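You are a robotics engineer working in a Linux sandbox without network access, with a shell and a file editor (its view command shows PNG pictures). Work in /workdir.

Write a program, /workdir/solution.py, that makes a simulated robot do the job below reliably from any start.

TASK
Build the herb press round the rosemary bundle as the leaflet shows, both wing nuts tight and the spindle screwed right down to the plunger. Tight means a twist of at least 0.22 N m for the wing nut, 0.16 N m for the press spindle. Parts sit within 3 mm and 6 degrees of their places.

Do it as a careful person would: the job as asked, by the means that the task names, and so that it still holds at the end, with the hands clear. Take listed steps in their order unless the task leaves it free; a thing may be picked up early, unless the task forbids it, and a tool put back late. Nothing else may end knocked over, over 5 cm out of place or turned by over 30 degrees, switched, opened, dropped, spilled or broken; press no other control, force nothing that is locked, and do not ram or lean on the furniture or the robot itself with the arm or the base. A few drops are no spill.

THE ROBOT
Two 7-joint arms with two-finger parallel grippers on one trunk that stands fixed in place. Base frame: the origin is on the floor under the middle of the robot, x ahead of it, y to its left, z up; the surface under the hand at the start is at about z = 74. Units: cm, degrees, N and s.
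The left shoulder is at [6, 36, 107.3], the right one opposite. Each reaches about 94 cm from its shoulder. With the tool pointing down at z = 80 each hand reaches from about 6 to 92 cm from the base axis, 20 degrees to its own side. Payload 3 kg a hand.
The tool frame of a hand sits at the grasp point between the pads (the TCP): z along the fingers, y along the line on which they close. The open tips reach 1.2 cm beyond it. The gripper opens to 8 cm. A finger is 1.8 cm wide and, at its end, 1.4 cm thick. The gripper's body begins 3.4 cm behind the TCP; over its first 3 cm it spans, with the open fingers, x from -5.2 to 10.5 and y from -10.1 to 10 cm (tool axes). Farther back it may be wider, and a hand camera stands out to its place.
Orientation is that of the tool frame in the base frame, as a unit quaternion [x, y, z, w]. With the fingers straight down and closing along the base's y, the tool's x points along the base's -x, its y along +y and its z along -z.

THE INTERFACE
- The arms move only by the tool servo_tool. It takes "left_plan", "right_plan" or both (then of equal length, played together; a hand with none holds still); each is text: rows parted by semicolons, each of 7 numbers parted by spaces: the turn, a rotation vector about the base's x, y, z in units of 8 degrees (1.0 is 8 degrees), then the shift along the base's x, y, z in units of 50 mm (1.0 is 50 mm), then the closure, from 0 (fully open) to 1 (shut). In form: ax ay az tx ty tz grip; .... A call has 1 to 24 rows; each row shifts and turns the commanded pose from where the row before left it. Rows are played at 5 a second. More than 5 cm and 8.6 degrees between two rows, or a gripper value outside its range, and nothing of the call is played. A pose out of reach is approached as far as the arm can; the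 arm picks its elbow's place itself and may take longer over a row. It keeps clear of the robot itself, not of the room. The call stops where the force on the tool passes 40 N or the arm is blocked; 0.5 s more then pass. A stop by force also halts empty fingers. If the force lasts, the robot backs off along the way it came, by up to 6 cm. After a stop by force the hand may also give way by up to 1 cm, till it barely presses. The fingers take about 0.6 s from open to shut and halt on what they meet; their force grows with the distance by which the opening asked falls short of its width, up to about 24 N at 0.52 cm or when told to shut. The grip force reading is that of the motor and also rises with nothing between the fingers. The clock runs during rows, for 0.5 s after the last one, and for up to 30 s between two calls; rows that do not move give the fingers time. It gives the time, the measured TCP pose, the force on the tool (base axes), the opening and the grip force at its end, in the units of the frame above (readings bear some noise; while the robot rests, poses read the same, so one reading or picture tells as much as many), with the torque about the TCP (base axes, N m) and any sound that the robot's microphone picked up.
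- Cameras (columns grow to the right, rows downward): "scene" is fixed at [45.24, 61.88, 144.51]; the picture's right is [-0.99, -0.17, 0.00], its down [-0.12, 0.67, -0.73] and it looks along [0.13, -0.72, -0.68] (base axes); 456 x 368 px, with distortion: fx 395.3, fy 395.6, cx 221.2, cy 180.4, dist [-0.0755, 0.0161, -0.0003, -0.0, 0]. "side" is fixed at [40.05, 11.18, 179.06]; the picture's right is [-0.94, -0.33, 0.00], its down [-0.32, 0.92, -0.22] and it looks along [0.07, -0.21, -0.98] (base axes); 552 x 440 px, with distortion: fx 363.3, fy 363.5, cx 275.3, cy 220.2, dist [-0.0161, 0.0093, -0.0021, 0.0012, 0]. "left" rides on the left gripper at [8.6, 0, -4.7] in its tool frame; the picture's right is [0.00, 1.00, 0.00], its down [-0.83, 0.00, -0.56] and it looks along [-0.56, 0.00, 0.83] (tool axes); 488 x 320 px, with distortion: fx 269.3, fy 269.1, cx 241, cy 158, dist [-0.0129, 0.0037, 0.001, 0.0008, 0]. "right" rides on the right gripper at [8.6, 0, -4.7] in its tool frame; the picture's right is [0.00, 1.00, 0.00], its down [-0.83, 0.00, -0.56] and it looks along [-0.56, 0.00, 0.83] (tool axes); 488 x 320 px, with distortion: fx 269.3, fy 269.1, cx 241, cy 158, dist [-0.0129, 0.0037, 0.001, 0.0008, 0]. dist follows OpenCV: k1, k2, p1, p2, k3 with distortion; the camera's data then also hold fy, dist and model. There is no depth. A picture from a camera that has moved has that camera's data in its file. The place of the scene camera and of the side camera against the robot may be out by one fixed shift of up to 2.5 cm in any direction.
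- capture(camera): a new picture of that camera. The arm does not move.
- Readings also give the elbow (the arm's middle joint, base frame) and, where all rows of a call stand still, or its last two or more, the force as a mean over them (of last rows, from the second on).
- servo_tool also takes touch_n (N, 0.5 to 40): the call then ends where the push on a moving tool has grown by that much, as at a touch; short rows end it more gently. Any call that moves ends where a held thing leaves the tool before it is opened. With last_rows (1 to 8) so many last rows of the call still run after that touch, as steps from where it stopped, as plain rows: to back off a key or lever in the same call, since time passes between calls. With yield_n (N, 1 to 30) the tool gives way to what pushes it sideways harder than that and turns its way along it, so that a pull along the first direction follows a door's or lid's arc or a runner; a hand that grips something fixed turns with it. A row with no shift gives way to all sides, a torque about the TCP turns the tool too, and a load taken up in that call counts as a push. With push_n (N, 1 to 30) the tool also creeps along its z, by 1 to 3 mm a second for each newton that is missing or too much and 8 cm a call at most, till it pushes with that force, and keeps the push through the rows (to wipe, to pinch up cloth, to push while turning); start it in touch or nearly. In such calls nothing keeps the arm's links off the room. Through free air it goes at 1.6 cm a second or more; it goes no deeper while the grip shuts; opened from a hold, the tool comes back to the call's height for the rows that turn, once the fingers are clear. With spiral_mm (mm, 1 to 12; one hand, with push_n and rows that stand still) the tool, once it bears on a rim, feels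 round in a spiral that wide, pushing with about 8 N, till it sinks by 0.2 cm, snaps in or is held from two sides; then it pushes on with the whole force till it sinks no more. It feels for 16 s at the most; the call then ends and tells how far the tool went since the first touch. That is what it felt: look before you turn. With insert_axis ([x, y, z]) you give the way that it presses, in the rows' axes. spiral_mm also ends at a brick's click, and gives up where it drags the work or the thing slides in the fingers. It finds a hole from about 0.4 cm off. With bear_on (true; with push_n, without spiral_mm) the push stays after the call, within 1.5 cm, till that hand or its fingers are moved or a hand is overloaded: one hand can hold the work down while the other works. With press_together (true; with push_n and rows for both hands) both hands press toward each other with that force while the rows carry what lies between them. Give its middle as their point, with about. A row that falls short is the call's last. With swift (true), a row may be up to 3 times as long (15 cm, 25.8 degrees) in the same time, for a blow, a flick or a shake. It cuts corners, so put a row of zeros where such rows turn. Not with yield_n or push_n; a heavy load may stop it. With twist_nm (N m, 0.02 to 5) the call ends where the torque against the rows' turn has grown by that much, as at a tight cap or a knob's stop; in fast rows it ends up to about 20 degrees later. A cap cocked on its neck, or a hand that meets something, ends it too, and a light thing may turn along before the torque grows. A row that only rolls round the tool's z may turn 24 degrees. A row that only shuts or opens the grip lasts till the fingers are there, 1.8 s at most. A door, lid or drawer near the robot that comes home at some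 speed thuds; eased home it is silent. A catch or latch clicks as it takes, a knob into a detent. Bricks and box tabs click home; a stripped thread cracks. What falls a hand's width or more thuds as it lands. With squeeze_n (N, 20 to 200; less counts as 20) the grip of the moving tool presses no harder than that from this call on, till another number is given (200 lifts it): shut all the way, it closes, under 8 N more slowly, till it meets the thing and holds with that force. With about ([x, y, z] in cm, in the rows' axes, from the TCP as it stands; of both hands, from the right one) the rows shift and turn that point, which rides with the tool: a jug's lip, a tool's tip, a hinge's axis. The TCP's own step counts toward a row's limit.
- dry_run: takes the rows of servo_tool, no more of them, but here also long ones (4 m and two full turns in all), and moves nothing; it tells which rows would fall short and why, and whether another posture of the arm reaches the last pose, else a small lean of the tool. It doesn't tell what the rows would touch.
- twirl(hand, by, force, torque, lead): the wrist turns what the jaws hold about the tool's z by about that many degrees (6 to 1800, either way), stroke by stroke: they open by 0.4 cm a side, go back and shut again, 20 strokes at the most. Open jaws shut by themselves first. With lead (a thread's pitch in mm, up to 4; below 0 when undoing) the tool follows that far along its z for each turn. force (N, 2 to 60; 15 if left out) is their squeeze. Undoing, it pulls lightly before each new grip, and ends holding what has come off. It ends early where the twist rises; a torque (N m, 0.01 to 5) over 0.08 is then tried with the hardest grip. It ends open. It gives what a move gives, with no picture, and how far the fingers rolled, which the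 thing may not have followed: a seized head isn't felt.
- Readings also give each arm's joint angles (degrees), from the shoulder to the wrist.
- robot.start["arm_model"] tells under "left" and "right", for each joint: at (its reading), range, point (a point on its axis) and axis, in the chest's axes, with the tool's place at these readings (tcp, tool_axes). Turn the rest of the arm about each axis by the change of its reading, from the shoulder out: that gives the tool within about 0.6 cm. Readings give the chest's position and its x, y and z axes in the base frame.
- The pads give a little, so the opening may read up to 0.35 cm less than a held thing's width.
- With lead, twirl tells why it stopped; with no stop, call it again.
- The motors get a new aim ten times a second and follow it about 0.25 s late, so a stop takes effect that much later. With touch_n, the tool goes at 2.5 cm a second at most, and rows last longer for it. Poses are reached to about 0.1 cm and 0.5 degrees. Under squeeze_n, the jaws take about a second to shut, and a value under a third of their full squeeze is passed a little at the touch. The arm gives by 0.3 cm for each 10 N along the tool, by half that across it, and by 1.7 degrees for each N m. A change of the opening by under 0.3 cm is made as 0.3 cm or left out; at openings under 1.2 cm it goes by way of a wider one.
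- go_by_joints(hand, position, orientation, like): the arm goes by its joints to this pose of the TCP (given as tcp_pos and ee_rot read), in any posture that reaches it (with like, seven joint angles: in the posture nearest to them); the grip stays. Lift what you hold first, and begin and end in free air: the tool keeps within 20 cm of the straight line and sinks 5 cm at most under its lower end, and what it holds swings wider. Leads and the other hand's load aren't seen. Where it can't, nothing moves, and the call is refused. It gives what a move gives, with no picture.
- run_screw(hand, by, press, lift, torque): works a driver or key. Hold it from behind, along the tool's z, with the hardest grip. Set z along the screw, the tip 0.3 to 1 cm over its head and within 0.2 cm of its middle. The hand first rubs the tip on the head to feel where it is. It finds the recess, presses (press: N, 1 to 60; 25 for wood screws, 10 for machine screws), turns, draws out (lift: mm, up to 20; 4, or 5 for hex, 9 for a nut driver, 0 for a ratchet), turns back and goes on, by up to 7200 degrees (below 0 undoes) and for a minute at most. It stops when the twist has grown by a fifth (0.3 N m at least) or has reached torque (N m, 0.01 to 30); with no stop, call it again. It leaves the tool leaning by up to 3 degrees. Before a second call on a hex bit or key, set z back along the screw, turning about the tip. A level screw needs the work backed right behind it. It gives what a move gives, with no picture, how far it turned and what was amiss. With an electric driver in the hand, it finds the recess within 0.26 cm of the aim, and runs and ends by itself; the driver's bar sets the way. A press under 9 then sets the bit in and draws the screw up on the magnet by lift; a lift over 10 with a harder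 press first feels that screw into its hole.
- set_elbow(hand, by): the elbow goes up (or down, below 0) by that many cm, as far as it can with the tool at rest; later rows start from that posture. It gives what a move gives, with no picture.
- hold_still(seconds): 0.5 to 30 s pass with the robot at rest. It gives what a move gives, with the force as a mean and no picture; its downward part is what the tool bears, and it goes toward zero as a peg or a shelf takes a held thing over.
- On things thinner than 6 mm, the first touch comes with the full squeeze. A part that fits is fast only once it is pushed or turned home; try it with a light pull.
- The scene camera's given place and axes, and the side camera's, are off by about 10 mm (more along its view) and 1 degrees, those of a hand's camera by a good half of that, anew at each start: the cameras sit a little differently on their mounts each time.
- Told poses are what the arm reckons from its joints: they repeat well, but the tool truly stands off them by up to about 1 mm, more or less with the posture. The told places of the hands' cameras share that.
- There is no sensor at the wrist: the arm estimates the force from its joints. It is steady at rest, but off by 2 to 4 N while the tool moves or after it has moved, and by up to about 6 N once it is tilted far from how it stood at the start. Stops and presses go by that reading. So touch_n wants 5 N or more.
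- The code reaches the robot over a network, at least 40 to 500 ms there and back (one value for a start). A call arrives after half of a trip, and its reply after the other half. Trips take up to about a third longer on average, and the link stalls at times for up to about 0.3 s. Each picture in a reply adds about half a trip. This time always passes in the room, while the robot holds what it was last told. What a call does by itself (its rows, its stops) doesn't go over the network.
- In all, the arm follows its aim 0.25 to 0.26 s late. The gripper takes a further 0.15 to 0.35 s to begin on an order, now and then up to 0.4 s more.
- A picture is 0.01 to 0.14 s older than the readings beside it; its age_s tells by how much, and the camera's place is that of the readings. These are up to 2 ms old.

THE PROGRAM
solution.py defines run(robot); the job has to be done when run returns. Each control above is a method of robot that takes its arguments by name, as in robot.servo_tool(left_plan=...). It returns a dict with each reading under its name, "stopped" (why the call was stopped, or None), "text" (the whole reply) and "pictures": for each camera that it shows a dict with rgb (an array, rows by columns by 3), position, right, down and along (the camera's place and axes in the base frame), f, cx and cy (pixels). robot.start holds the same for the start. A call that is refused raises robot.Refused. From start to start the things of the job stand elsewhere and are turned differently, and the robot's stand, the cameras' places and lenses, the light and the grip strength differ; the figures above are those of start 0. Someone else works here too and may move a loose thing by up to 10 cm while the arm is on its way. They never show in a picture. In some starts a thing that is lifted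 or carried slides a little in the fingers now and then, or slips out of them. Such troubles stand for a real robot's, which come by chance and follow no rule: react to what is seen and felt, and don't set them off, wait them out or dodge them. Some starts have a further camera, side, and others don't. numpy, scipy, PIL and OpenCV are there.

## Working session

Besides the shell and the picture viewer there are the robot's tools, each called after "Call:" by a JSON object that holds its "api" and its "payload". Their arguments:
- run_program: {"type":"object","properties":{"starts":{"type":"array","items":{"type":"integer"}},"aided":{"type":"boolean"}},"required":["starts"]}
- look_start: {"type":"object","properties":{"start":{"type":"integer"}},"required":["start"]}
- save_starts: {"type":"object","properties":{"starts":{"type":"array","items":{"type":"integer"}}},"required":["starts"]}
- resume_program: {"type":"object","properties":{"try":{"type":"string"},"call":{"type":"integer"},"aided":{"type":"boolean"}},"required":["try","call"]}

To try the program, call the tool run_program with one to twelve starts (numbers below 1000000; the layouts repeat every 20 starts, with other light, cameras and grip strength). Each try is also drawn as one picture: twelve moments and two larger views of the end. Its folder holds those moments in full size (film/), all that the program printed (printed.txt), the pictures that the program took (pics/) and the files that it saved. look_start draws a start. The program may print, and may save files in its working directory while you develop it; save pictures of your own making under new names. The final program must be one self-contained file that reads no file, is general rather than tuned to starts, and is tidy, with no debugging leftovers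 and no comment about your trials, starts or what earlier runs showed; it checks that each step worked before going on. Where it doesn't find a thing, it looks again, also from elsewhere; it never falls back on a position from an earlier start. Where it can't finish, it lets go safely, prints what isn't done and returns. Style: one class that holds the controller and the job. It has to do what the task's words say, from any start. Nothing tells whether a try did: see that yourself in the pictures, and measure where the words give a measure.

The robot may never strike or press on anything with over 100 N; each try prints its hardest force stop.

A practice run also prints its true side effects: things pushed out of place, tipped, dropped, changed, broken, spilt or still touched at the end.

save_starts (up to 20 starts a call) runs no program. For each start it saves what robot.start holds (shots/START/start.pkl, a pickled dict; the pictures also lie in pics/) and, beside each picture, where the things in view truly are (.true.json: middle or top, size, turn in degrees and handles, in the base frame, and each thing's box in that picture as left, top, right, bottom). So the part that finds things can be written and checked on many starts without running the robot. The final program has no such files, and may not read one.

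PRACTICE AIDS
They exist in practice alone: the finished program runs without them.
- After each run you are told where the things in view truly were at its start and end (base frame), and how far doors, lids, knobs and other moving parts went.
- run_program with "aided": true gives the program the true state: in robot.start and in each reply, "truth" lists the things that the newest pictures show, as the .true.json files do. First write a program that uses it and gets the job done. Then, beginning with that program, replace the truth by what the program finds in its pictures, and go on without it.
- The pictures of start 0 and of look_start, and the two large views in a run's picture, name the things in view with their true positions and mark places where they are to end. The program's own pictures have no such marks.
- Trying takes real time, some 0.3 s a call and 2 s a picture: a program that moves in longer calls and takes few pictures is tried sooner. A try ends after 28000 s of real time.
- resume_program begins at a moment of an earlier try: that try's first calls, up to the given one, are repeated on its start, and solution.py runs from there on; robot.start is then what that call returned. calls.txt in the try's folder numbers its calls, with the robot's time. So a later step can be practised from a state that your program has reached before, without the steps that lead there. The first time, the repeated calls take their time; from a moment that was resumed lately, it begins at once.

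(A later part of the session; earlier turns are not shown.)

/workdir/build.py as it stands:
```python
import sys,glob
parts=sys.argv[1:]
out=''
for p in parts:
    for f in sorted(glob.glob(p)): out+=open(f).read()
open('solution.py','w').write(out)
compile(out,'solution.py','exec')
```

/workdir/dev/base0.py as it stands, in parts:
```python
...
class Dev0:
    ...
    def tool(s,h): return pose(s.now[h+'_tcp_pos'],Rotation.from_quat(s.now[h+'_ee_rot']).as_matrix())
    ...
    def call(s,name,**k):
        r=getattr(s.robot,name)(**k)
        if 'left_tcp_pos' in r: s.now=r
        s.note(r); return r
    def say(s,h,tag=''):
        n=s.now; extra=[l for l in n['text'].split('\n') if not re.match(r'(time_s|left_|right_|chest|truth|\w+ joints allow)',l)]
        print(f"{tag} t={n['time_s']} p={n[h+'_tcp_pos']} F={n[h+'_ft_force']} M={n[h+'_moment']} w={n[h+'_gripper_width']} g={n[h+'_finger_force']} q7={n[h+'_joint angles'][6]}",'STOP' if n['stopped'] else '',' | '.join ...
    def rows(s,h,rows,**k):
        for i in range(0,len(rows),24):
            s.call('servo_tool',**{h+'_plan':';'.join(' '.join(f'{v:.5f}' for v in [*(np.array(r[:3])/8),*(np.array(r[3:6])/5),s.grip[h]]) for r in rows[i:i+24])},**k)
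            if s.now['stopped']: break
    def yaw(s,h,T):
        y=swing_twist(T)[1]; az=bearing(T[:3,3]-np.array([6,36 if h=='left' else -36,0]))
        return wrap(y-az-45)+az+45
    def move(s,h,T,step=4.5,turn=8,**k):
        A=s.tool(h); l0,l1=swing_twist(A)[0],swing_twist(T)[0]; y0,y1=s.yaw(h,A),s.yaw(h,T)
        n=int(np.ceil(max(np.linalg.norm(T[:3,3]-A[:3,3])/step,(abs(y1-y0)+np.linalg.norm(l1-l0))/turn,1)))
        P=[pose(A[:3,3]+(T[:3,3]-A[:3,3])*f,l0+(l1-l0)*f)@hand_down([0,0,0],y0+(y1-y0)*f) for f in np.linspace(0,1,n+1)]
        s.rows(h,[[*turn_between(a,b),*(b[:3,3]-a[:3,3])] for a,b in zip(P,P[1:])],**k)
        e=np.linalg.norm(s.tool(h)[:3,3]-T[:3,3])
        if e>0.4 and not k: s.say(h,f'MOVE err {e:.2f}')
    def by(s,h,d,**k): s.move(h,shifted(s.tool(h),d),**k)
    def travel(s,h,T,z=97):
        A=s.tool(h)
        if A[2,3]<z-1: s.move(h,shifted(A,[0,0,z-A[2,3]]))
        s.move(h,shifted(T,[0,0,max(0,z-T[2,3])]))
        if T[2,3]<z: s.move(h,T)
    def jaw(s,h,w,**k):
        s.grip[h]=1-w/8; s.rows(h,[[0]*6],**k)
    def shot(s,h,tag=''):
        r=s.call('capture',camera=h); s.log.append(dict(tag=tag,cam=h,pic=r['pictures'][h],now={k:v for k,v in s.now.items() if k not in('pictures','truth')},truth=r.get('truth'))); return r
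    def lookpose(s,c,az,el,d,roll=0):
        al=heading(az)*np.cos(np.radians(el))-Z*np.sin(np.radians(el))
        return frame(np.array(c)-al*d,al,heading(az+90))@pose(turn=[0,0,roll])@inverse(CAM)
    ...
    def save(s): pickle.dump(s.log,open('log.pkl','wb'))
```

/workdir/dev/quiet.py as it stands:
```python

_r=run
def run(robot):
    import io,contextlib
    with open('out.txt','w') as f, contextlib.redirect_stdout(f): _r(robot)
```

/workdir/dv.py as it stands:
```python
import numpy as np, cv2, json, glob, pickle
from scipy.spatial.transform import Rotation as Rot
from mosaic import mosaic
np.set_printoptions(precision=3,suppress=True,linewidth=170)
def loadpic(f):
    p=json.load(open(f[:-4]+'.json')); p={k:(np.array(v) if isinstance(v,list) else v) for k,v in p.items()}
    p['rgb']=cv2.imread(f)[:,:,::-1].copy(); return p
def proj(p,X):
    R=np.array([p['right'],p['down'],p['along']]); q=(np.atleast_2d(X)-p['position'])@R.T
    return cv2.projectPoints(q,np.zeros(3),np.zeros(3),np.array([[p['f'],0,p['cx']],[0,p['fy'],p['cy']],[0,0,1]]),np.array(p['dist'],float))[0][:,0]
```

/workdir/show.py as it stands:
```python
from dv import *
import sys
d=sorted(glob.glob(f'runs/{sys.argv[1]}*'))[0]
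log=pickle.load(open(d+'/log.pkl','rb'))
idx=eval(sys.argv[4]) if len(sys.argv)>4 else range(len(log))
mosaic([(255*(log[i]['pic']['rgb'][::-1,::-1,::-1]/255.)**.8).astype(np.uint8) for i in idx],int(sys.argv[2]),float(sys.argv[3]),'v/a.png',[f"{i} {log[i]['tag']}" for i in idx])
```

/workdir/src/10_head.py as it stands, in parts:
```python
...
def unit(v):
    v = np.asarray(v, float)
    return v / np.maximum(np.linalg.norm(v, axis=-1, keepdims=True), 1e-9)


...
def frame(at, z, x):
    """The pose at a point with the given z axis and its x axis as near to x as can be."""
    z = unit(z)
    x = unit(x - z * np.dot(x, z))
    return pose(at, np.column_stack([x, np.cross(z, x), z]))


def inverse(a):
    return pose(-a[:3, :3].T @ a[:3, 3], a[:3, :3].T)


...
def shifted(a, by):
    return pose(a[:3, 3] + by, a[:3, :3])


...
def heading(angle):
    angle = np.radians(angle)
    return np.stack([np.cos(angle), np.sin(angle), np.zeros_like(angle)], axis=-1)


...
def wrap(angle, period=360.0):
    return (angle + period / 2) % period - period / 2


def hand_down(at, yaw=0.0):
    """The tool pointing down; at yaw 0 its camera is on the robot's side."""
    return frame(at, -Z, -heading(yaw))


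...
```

View /workdir/v/a.png

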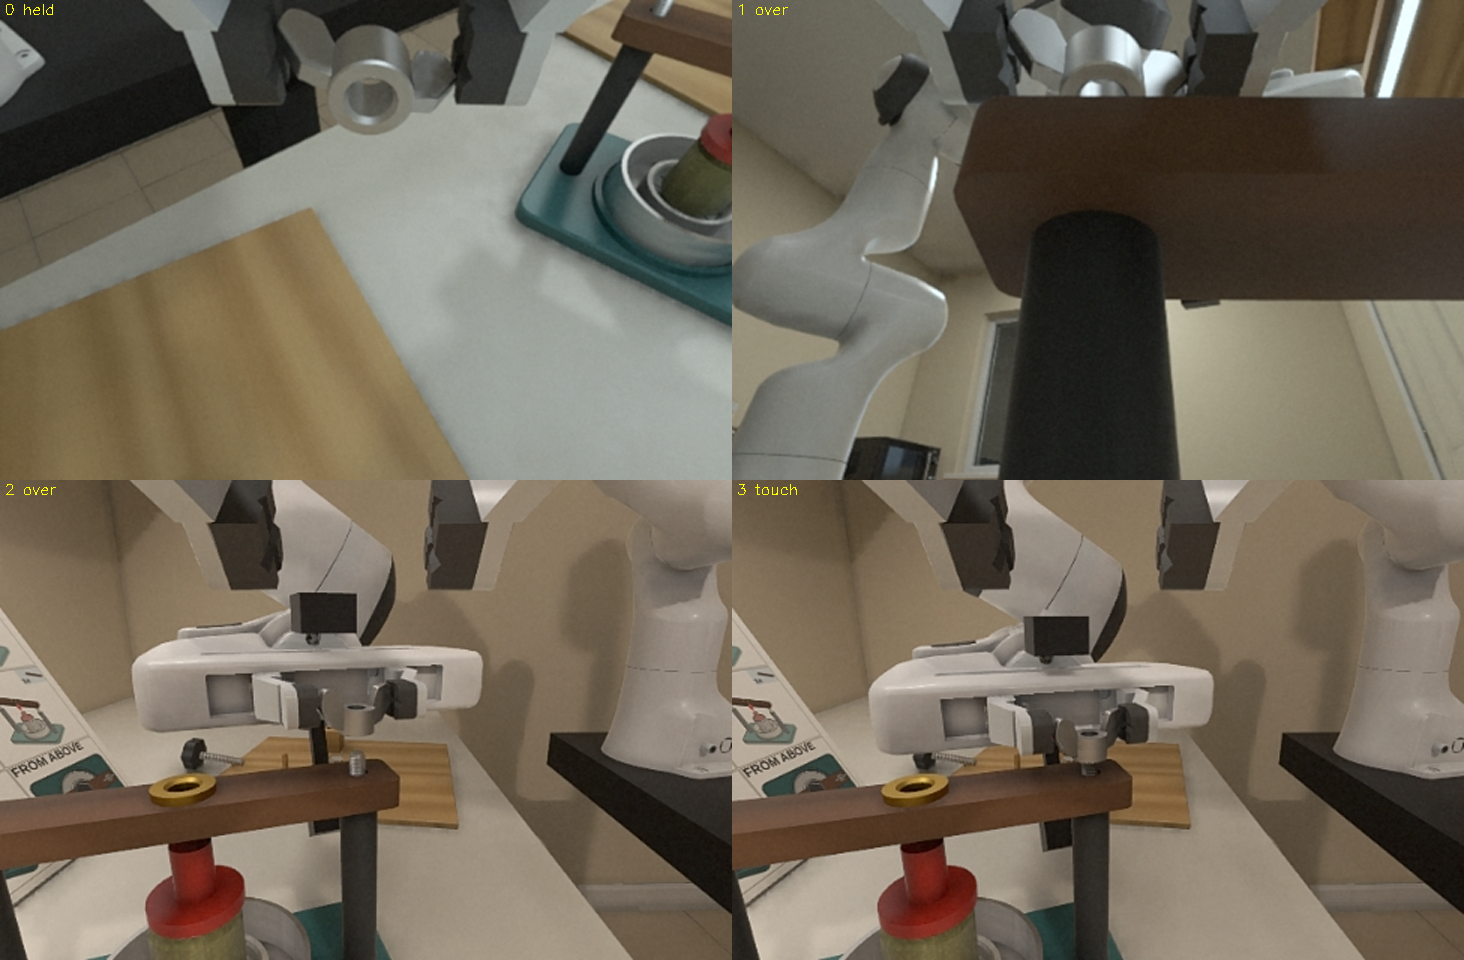

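```bash
cd /workdir
cat > dev/exp3.py <<'E'
def run(robot):
    s=Dev0(robot)
    try:
        B=np.array([59.2,6.88,74]); by=18; h='right'
        def nut(): print('   ',[{k:v for k,v in t.items() if k in('centre','tilt','yaw')} for t in s.truth['wing nut'][:1]+s.truth['press base']])
        rod=B+heading(by)*-7.8+[0,0,15]
        s.by('left',[0,6,0])
        s.jaw(h,5.5); s.say(h,'open'); s.by(h,-heading(108)*3); s.shot('left','released'); nut()
        y=wrap(s.truth['wing nut'][0]['yaw']-150,180)+150
        s.by(h,[0,0,8]); T=hand_down(rod+[0,0,1.4],y); s.grip[h]=0.5; s.travel(h,shifted(T,[0,0,3]),z=96); s.move(h,T,touch_n=6); s.jaw(h,0); s.say(h,'grip'); s.shot(h,'grip'); nut()
        for k in range(4):
            s.rows(h,[[0,0,-20,0,0,0]]*9,push_n=3,twist_nm=0.3); s.say(h,'turn'); s.shot('left','turned'); nut()
            if s.now['stopped']: break
            s.jaw(h,5); s.rows(h,[[0,0,22.5,0,0,0]]*8); s.jaw(h,0); s.say(h,'regrip')
    finally: s.save()
E
python3 build.py src/10_head.py dev/base0.py dev/exp3.py dev/quiet.py
```

```text
(no output)
```

Call:
{"api": "resume_program", "payload": {"try": "runs/007_start2", "call": 144, "aided": true}}

```text
start 2: the program ran to its end; ended at 298 s after 31 calls; force stops 0; side effects: press nut0 is still touched; picture: runs/008_start2/film.png
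truly, at the start (base frame, cm): press base middle [59.2, 6.9, 81.5], turned -162.0 degrees; drip pan middle [41.6, 32.2, 76.4], turned 89.0 degrees; drain disc middle [61.1, 45.4, 75.8], turned 11.0 degrees; sieve tube middle [52.5, 36.2, 77.8], turned -72.0 degrees; rosemary bundle middle [61.4, 36.2, 77.3], turned -134.0 degrees; red plunger middle [61.3, 27.1, 76.5], turned 116.0 degrees; wooden crossbar middle [44.9, -23.6, 75.7], turned 104.0 degrees; black sleeve middle [63.3, -22.2, 80.3], turned -99.0 degrees; black sleeve middle [62.2, -29.1, 80.3], turned -99.0 degrees; wing nut middle [54.5, -18.2, 75.6], turned -127.0 degrees; wing nut middle [56.0, -29.5, 75.6], turned -130.0 degrees; press spindle middle [72.4, -31.3, 75.9], turned 174.0 degrees; parts board middle [55.0, -30.0, 76.1], turned -99.0 degrees; parts board middle [51.7, 36.3, 74.4], turned -90.0 degrees
truly, at the end (base frame, cm): press base middle [59.2, 6.9, 81.5], turned -162.0 degrees; drip pan middle [59.2, 6.9, 77.2], turned 106.0 degrees; drain disc middle [59.2, 6.8, 77.0], turned -16.0 degrees; sieve tube middle [50.8, 43.6, 77.8], turned -69.0 degrees; rosemary bundle middle [59.3, 6.9, 79.7], turned -161.0 degrees; red plunger middle [59.2, 6.8, 83.9], turned 88.0 degrees; wooden crossbar middle [59.1, 6.9, 87.5], turned 18.0 degrees; black sleeve middle [66.6, 9.4, 81.1], turned -172.0 degrees; black sleeve middle [51.7, 4.5, 81.1], turned -171.0 degrees; wing nut middle [51.8, 4.5, 89.6], turned -143.0 degrees; wing nut middle [56.1, -29.3, 75.6], turned -130.0 degrees; press spindle middle [72.3, -31.3, 75.9], turned 174.0 degrees; parts board middle [51.7, 36.3, 74.4], turned -90.0 degrees; leaflet middle [87.5, 0.1, 87.3], turned -93.0 degrees; parts board middle [54.9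, -30.0, 76.1], turned -99.0 degrees
```

```bash
cd /workdir; cat runs/008*/out.txt; tail -2 runs/008*/calls.txt; python3 show.py 008 3 1
```

```text
open t=243.5 p=[51.93, 3.93, 90.13] F=[0.7, -1.8, 3.2] M=[-0.18, 0.13, -0.3] w=5.52 g=0.1 q7=-149.2  
    [{'centre': [51.8, 4.5, 89.9], 'yaw': -142.0, 'tilt': 0}, {'centre': [59.2, 6.9, 81.5], 'yaw': -162.0, 'tilt': 0}]
grip t=257.8 p=[51.77, 4.51, 90.34] F=[-0.9, -0.1, 2.3] M=[0.25, 0.04, -0.07] w=1.6 g=33.5 q7=-166.2  
    [{'centre': [51.8, 4.5, 89.9], 'yaw': -142.0, 'tilt': 0}, {'centre': [59.2, 6.9, 81.5], 'yaw': -162.0, 'tilt': 0}]
turn t=262.1 p=[51.78, 4.51, 90.28] F=[-2.1, 0.0, 0.4] M=[-0.01, -0.11, -0.31] w=1.6 g=34.1 q7=3.8  
    [{'centre': [51.8, 4.5, 89.8], 'yaw': 38.0, 'tilt': 0}, {'centre': [59.2, 6.9, 81.5], 'yaw': -162.0, 'tilt': 0}]
regrip t=268.4 p=[51.75, 4.51, 90.22] F=[-1.2, 2.2, 2.3] M=[-0.09, -0.03, -0.2] w=1.6 g=34.2 q7=-164.8  
turn t=272.9 p=[51.78, 4.53, 90.17] F=[-1.0, -1.6, 3.9] M=[0.08, -0.06, -0.12] w=1.6 g=34.0 q7=4.6  
    [{'centre': [51.8, 4.5, 89.7], 'yaw': -142.0, 'tilt': 0}, {'centre': [59.2, 6.9, 81.5], 'yaw': -162.0, 'tilt': 0}]
regrip t=279.2 p=[51.75, 4.48, 90.0] F=[-1.9, 0.9, 1.3] M=[-0.01, 0.11, -0.07] w=1.61 g=33.9 q7=-164.0  
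turn t=282.6 p=[51.76, 4.5, 89.95] F=[-1.0, 1.9, 2.3] M=[-0.09, 0.11, -0.02] w=1.61 g=34.2 q7=5.3  
    [{'centre': [51.8, 4.5, 89.7], 'yaw': 38.0, 'tilt': 0}, {'centre': [59.2, 6.9, 81.5], 'yaw': -162.0, 'tilt': 0}]
regrip t=288.7 p=[51.76, 4.49, 89.92] F=[-2.8, 0.7, 0.3] M=[-0.01, -0.17, -0.01] w=1.61 g=33.8 q7=-163.0  
turn t=291.7 p=[51.77, 4.48, 89.89] F=[-1.9, 0.2, 2.2] M=[-0.05, -0.06, -0.12] w=1.61 g=33.9 q7=5.6  
    [{'centre': [51.8, 4.5, 89.6], 'yaw': -143.0, 'tilt': 0}, {'centre': [59.2, 6.9, 81.5], 'yaw': -162.0, 'tilt': 0}]
regrip t=298.1 p=[51.76, 4.47, 89.89] F=[-1.8, 0.2, 1.1] M=[0.04, 0.04, -0.08] w=1.61 g=33.8 q7=-162.4  
174 296.0 s servo_tool
175 298.1 s servo_tool
```

View /workdir/v/a.png

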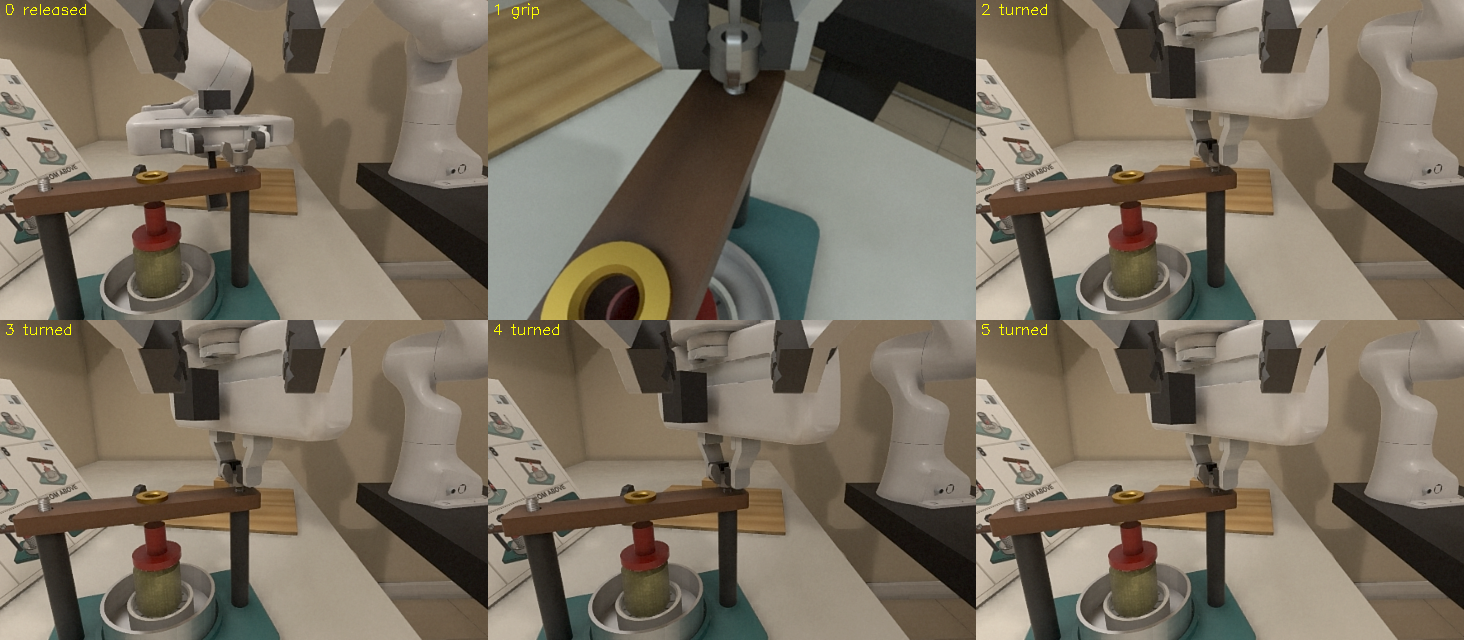

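```bash
cd /workdir
cat > dev/exp4.py <<'E'
import time
def run(robot):
    s=Dev0(robot)
    try:
        B=np.array([59.2,6.88,74]); by=18; h='right'
        def nut(n='wing nut'): print('   ',[[t[k] for k in('centre','tilt','yaw')] for t in s.truth[n][:1]+s.truth['press base']])
        def R(*rows,**k): s.call('servo_tool',right_plan=';'.join(f'0 0 {a/8:.4f} 0 0 {z/5:.4f} {g}' for a,z,g in rows),**k)
        t0=time.time()
        for k in range(10):
            R(*[(-20,-0.07/9,1)]*9,twist_nm=0.15); s.say(h,f'turn {k} yaw={s.yaw(h,s.tool(h)):.0f}'); nut()
            if s.now['stopped']: break
            R((0,0,0.35),*[(22.5,0,0.35)]*8,(0,0,1))
        print('real',time.time()-t0)
        for k in range(12):
            R((-4,0,1),(0,0,1),(0,0,1)); s.say(h,f'step {k} yaw={s.yaw(h,s.tool(h)):.1f}'); nut()
            if abs(s.now['right_moment'][2])>0.6 or s.now['stopped']: break
        s.shot('left','tight'); nut(); s.jaw(h,5); s.say(h,'open'); s.by(h,[0,0,7]); s.say(h,'up')
        a=unit([0.987,-0.101,0.129]); tip=np.array([68.2,-30.93,75.3])
        s.by('left',[0,10,5])
        T=hand_down(tip+5.2*a+[0,0,0.2],-6); s.grip[h]=0.6; s.travel(h,shifted(T,[0,0,5])); s.move(h,T,touch_n=8); s.jaw(h,0); s.say(h,'grip'); s.by(h,[0,0,19]); s.shot(h,'held'); nut('press spindle')
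        rel=inverse(frame(tip,a,Z))@T
        P=frame(B+[0,0,14.4],Z,-heading(108))@rel
        s.travel(h,shifted(P,[0,0,1]),z=99); s.say(h,'over'); s.travel('left',s.lookpose(B+[0,0,17],-90,15,26),z=90); s.shot(h,'over'); s.shot('left','over'); nut('press spindle')
        s.move(h,shifted(P,[0,0,-1.2]),touch_n=5,step=0.15); s.say(h,f'down {P[2,3]}'); s.shot('left','touch'); nut('press spindle')
        s.jaw(h,3); s.by(h,-heading(108)*4); s.shot('left','released'); nut('press spindle')
        print('real',time.time()-t0)
    finally: s.save()
E
python3 build.py src/10_head.py dev/base0.py dev/exp4.py dev/quiet.py
```

```text
(no output)
```

Call:
{"api": "resume_program", "payload": {"try": "runs/008_start2", "call": 175, "aided": true}}

```text
start 2: the program ran to its end; ended at 351 s after 35 calls; force stops 0; side effects: none; picture: runs/009_start2/film.png
truly, at the start (base frame, cm): press base middle [59.2, 6.9, 81.5], turned -162.0 degrees; drip pan middle [41.6, 32.2, 76.4], turned 89.0 degrees; drain disc middle [61.1, 45.4, 75.8], turned 11.0 degrees; sieve tube middle [52.5, 36.2, 77.8], turned -72.0 degrees; rosemary bundle middle [61.4, 36.2, 77.3], turned -134.0 degrees; red plunger middle [61.3, 27.1, 76.5], turned 116.0 degrees; wooden crossbar middle [44.9, -23.6, 75.7], turned 104.0 degrees; black sleeve middle [63.3, -22.2, 80.3], turned -99.0 degrees; black sleeve middle [62.2, -29.1, 80.3], turned -99.0 degrees; wing nut middle [54.5, -18.2, 75.6], turned -127.0 degrees; wing nut middle [56.0, -29.5, 75.6], turned -130.0 degrees; press spindle middle [72.4, -31.3, 75.9], turned 174.0 degrees; parts board middle [55.0, -30.0, 76.1], turned -99.0 degrees; parts board middle [51.7, 36.3, 74.4], turned -90.0 degrees
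truly, at the end (base frame, cm): press base middle [59.2, 6.9, 81.5], turned -162.0 degrees; drip pan middle [59.2, 6.9, 77.2], turned 106.0 degrees; drain disc middle [59.2, 6.8, 77.0], turned -16.0 degrees; sieve tube middle [50.8, 43.6, 77.8], turned -69.0 degrees; rosemary bundle middle [59.3, 6.9, 79.7], turned -161.0 degrees; red plunger middle [59.2, 6.8, 83.9], turned 88.0 degrees; wooden crossbar middle [59.2, 6.9, 87.5], turned 18.0 degrees; black sleeve middle [66.6, 9.3, 81.1], turned -172.0 degrees; black sleeve middle [51.8, 4.5, 81.1], turned -172.0 degrees; wing nut middle [51.8, 4.5, 89.6], turned 137.0 degrees; wing nut middle [56.1, -29.3, 75.6], turned -130.0 degrees; press spindle middle [59.2, 6.9, 92.3], turned -63.0 degrees; leaflet middle [87.5, 0.1, 87.3], turned -93.0 degrees; parts board middle [51.7, 36.3, 74.4], turned -90.0 degrees; parts board middle [54.9, -30.0, 76.1], turned -99.0 degrees
```

```bash
cd /workdir; cat runs/009*/out.txt; tail -2 runs/009*/calls.txt; python3 show.py 009 3 1
```

```text
turn 0 yaw=186 t=299.5 p=[51.74, 4.49, 89.89] F=[-1.2, 1.4, 1.5] M=[-0.09, 0.08, -0.06] w=1.61 g=34.1 q7=-132.6 STOP stopped in row 3 (right hand): the torque grew by the amount asked; the commanded pose is now the measured one
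    [[[51.8, 4.5, 89.6], 0, -175.0], [[59.2, 6.9, 81.5], 0, -162.0]]
real 5.268982410430908
step 0 yaw=181.9 t=300.8 p=[51.74, 4.49, 89.88] F=[0.1, -1.6, -0.4] M=[0.0, 0.11, -0.16] w=1.61 g=33.4 q7=-128.8  
    [[[51.8, 4.5, 89.6], 0, -179.0], [[59.2, 6.9, 81.5], 0, -162.0]]
step 1 yaw=178.1 t=302.2 p=[51.74, 4.49, 89.88] F=[-1.0, -1.3, 0.2] M=[0.13, 0.05, -0.19] w=1.61 g=34.2 q7=-125.2  
    [[[51.8, 4.5, 89.6], 0, 177.0], [[59.2, 6.9, 81.5], 0, -162.0]]
step 2 yaw=174.0 t=303.6 p=[51.74, 4.49, 89.88] F=[-0.8, -1.4, 0.7] M=[0.17, 0.01, -0.18] w=1.61 g=33.9 q7=-121.4  
    [[[51.8, 4.5, 89.6], 0, 173.0], [[59.2, 6.9, 81.5], 0, -162.0]]
step 3 yaw=170.1 t=304.9 p=[51.74, 4.5, 89.88] F=[-0.1, -0.6, 1.1] M=[0.04, 0.06, -0.2] w=1.61 g=33.4 q7=-117.8  
    [[[51.8, 4.5, 89.6], 0, 169.0], [[59.2, 6.9, 81.5], 0, -162.0]]
step 4 yaw=166.1 t=306.4 p=[51.74, 4.5, 89.88] F=[-1.4, 0.6, 0.7] M=[0.1, 0.0, -0.21] w=1.61 g=34.3 q7=-114.0  
    [[[51.8, 4.5, 89.6], 0, 165.0], [[59.2, 6.9, 81.5], 0, -162.0]]
step 5 yaw=162.2 t=307.7 p=[51.74, 4.5, 89.88] F=[-0.5, -0.2, 0.8] M=[0.06, 0.09, 0.0] w=1.61 g=33.4 q7=-110.3  
    [[[51.8, 4.5, 89.6], 0, 161.0], [[59.2, 6.9, 81.5], 0, -162.0]]
step 6 yaw=158.1 t=309.1 p=[51.74, 4.5, 89.88] F=[-0.9, -0.1, 0.8] M=[0.07, 0.0, -0.07] w=1.61 g=33.9 q7=-106.5  
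    [[[51.8, 4.5, 89.6], 0, 157.0], [[59.2, 6.9, 81.5], 0, -162.0]]
step 7 yaw=154.2 t=310.5 p=[51.74, 4.5, 89.88] F=[-2.4, 0.8, 1.6] M=[-0.03, -0.1, -0.11] w=1.61 g=33.5 q7=-102.9  
    [[[51.8, 4.5, 89.6], 0, 154.0], [[59.2, 6.9, 81.5], 0, -162.0]]
step 8 yaw=150.2 t=311.8 p=[51.74, 4.5, 89.87] F=[-2.7, 0.2, 1.6] M=[-0.08, -0.26, -0.08] w=1.61 g=33.6 q7=-99.2  
    [[[51.8, 4.5, 89.6], 0, 150.0], [[59.2, 6.9, 81.5], 0, -162.0]]
step 9 yaw=146.2 t=313.2 p=[51.74, 4.5, 89.87] F=[-2.2, -0.6, 0.3] M=[-0.05, -0.1, -0.04] w=1.61 g=34.4 q7=-95.4  
    [[[51.8, 4.5, 89.6], 0, 146.0], [[59.2, 6.9, 81.5], 0, -162.0]]
step 10 yaw=142.1 t=314.5 p=[51.74, 4.51, 89.87] F=[-2.6, 1.7, 0.3] M=[-0.2, -0.12, -0.07] w=1.61 g=34.4 q7=-91.5  
    [[[51.8, 4.5, 89.6], 0, 141.0], [[59.2, 6.9, 81.5], 0, -162.0]]
step 11 yaw=138.1 t=315.9 p=[51.75, 4.51, 89.87] F=[-2.1, 1.2, 0.8] M=[-0.32, -0.11, -0.11] w=1.61 g=34.5 q7=-87.8  
    [[[51.8, 4.5, 89.6], 0, 137.0], [[59.2, 6.9, 81.5], 0, -162.0]]
    [[[51.8, 4.5, 89.6], 0, 137.0], [[59.2, 6.9, 81.5], 0, -162.0]]
open t=317.8 p=[51.75, 4.5, 89.87] F=[-2.1, 1.2, 0.8] M=[-0.3, -0.11, -0.12] w=5.02 g=0.0 q7=-87.8  
up t=319.0 p=[51.71, 4.46, 96.86] F=[-0.8, 0.2, 0.6] M=[-0.19, 0.07, -0.16] w=5.02 g=0.1 q7=-90.2  
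grip t=331.6 p=[73.32, -31.46, 76.08] F=[-0.4, -0.2, 3.2] M=[-0.11, -0.07, 0.06] w=1.06 g=33.6 q7=6.2  
    [[[72.3, -31.4, 95.0], 82, -164.0], [[59.2, 6.9, 81.5], 0, -162.0]]
over t=342.6 p=[59.26, 6.69, 94.65] F=[2.3, -0.7, -1.6] M=[0.08, 0.12, -0.12] w=1.06 g=34.0 q7=-134.8  
    [[[59.2, 6.7, 93.6], 0, -68.0], [[59.2, 6.9, 81.5], 0, -162.0]]
down 93.62578696798072 t=347.9 p=[59.28, 6.71, 93.25] F=[0.5, -1.6, 0.2] M=[-0.01, 0.03, -0.21] w=1.06 g=33.8 q7=-135.6 STOP stopped in row 12 (right hand): the force on the tool changed by as much as was asked; 
    [[[59.3, 6.7, 92.3], 2, -63.0], [[59.2, 6.9, 81.5], 0, -162.0]]
    [[[59.2, 6.9, 92.3], 0, -63.0], [[59.2, 6.9, 81.5], 0, -162.0]]
real 127.26520586013794
209 350.5 s servo_tool
210 350.7 s capture
```

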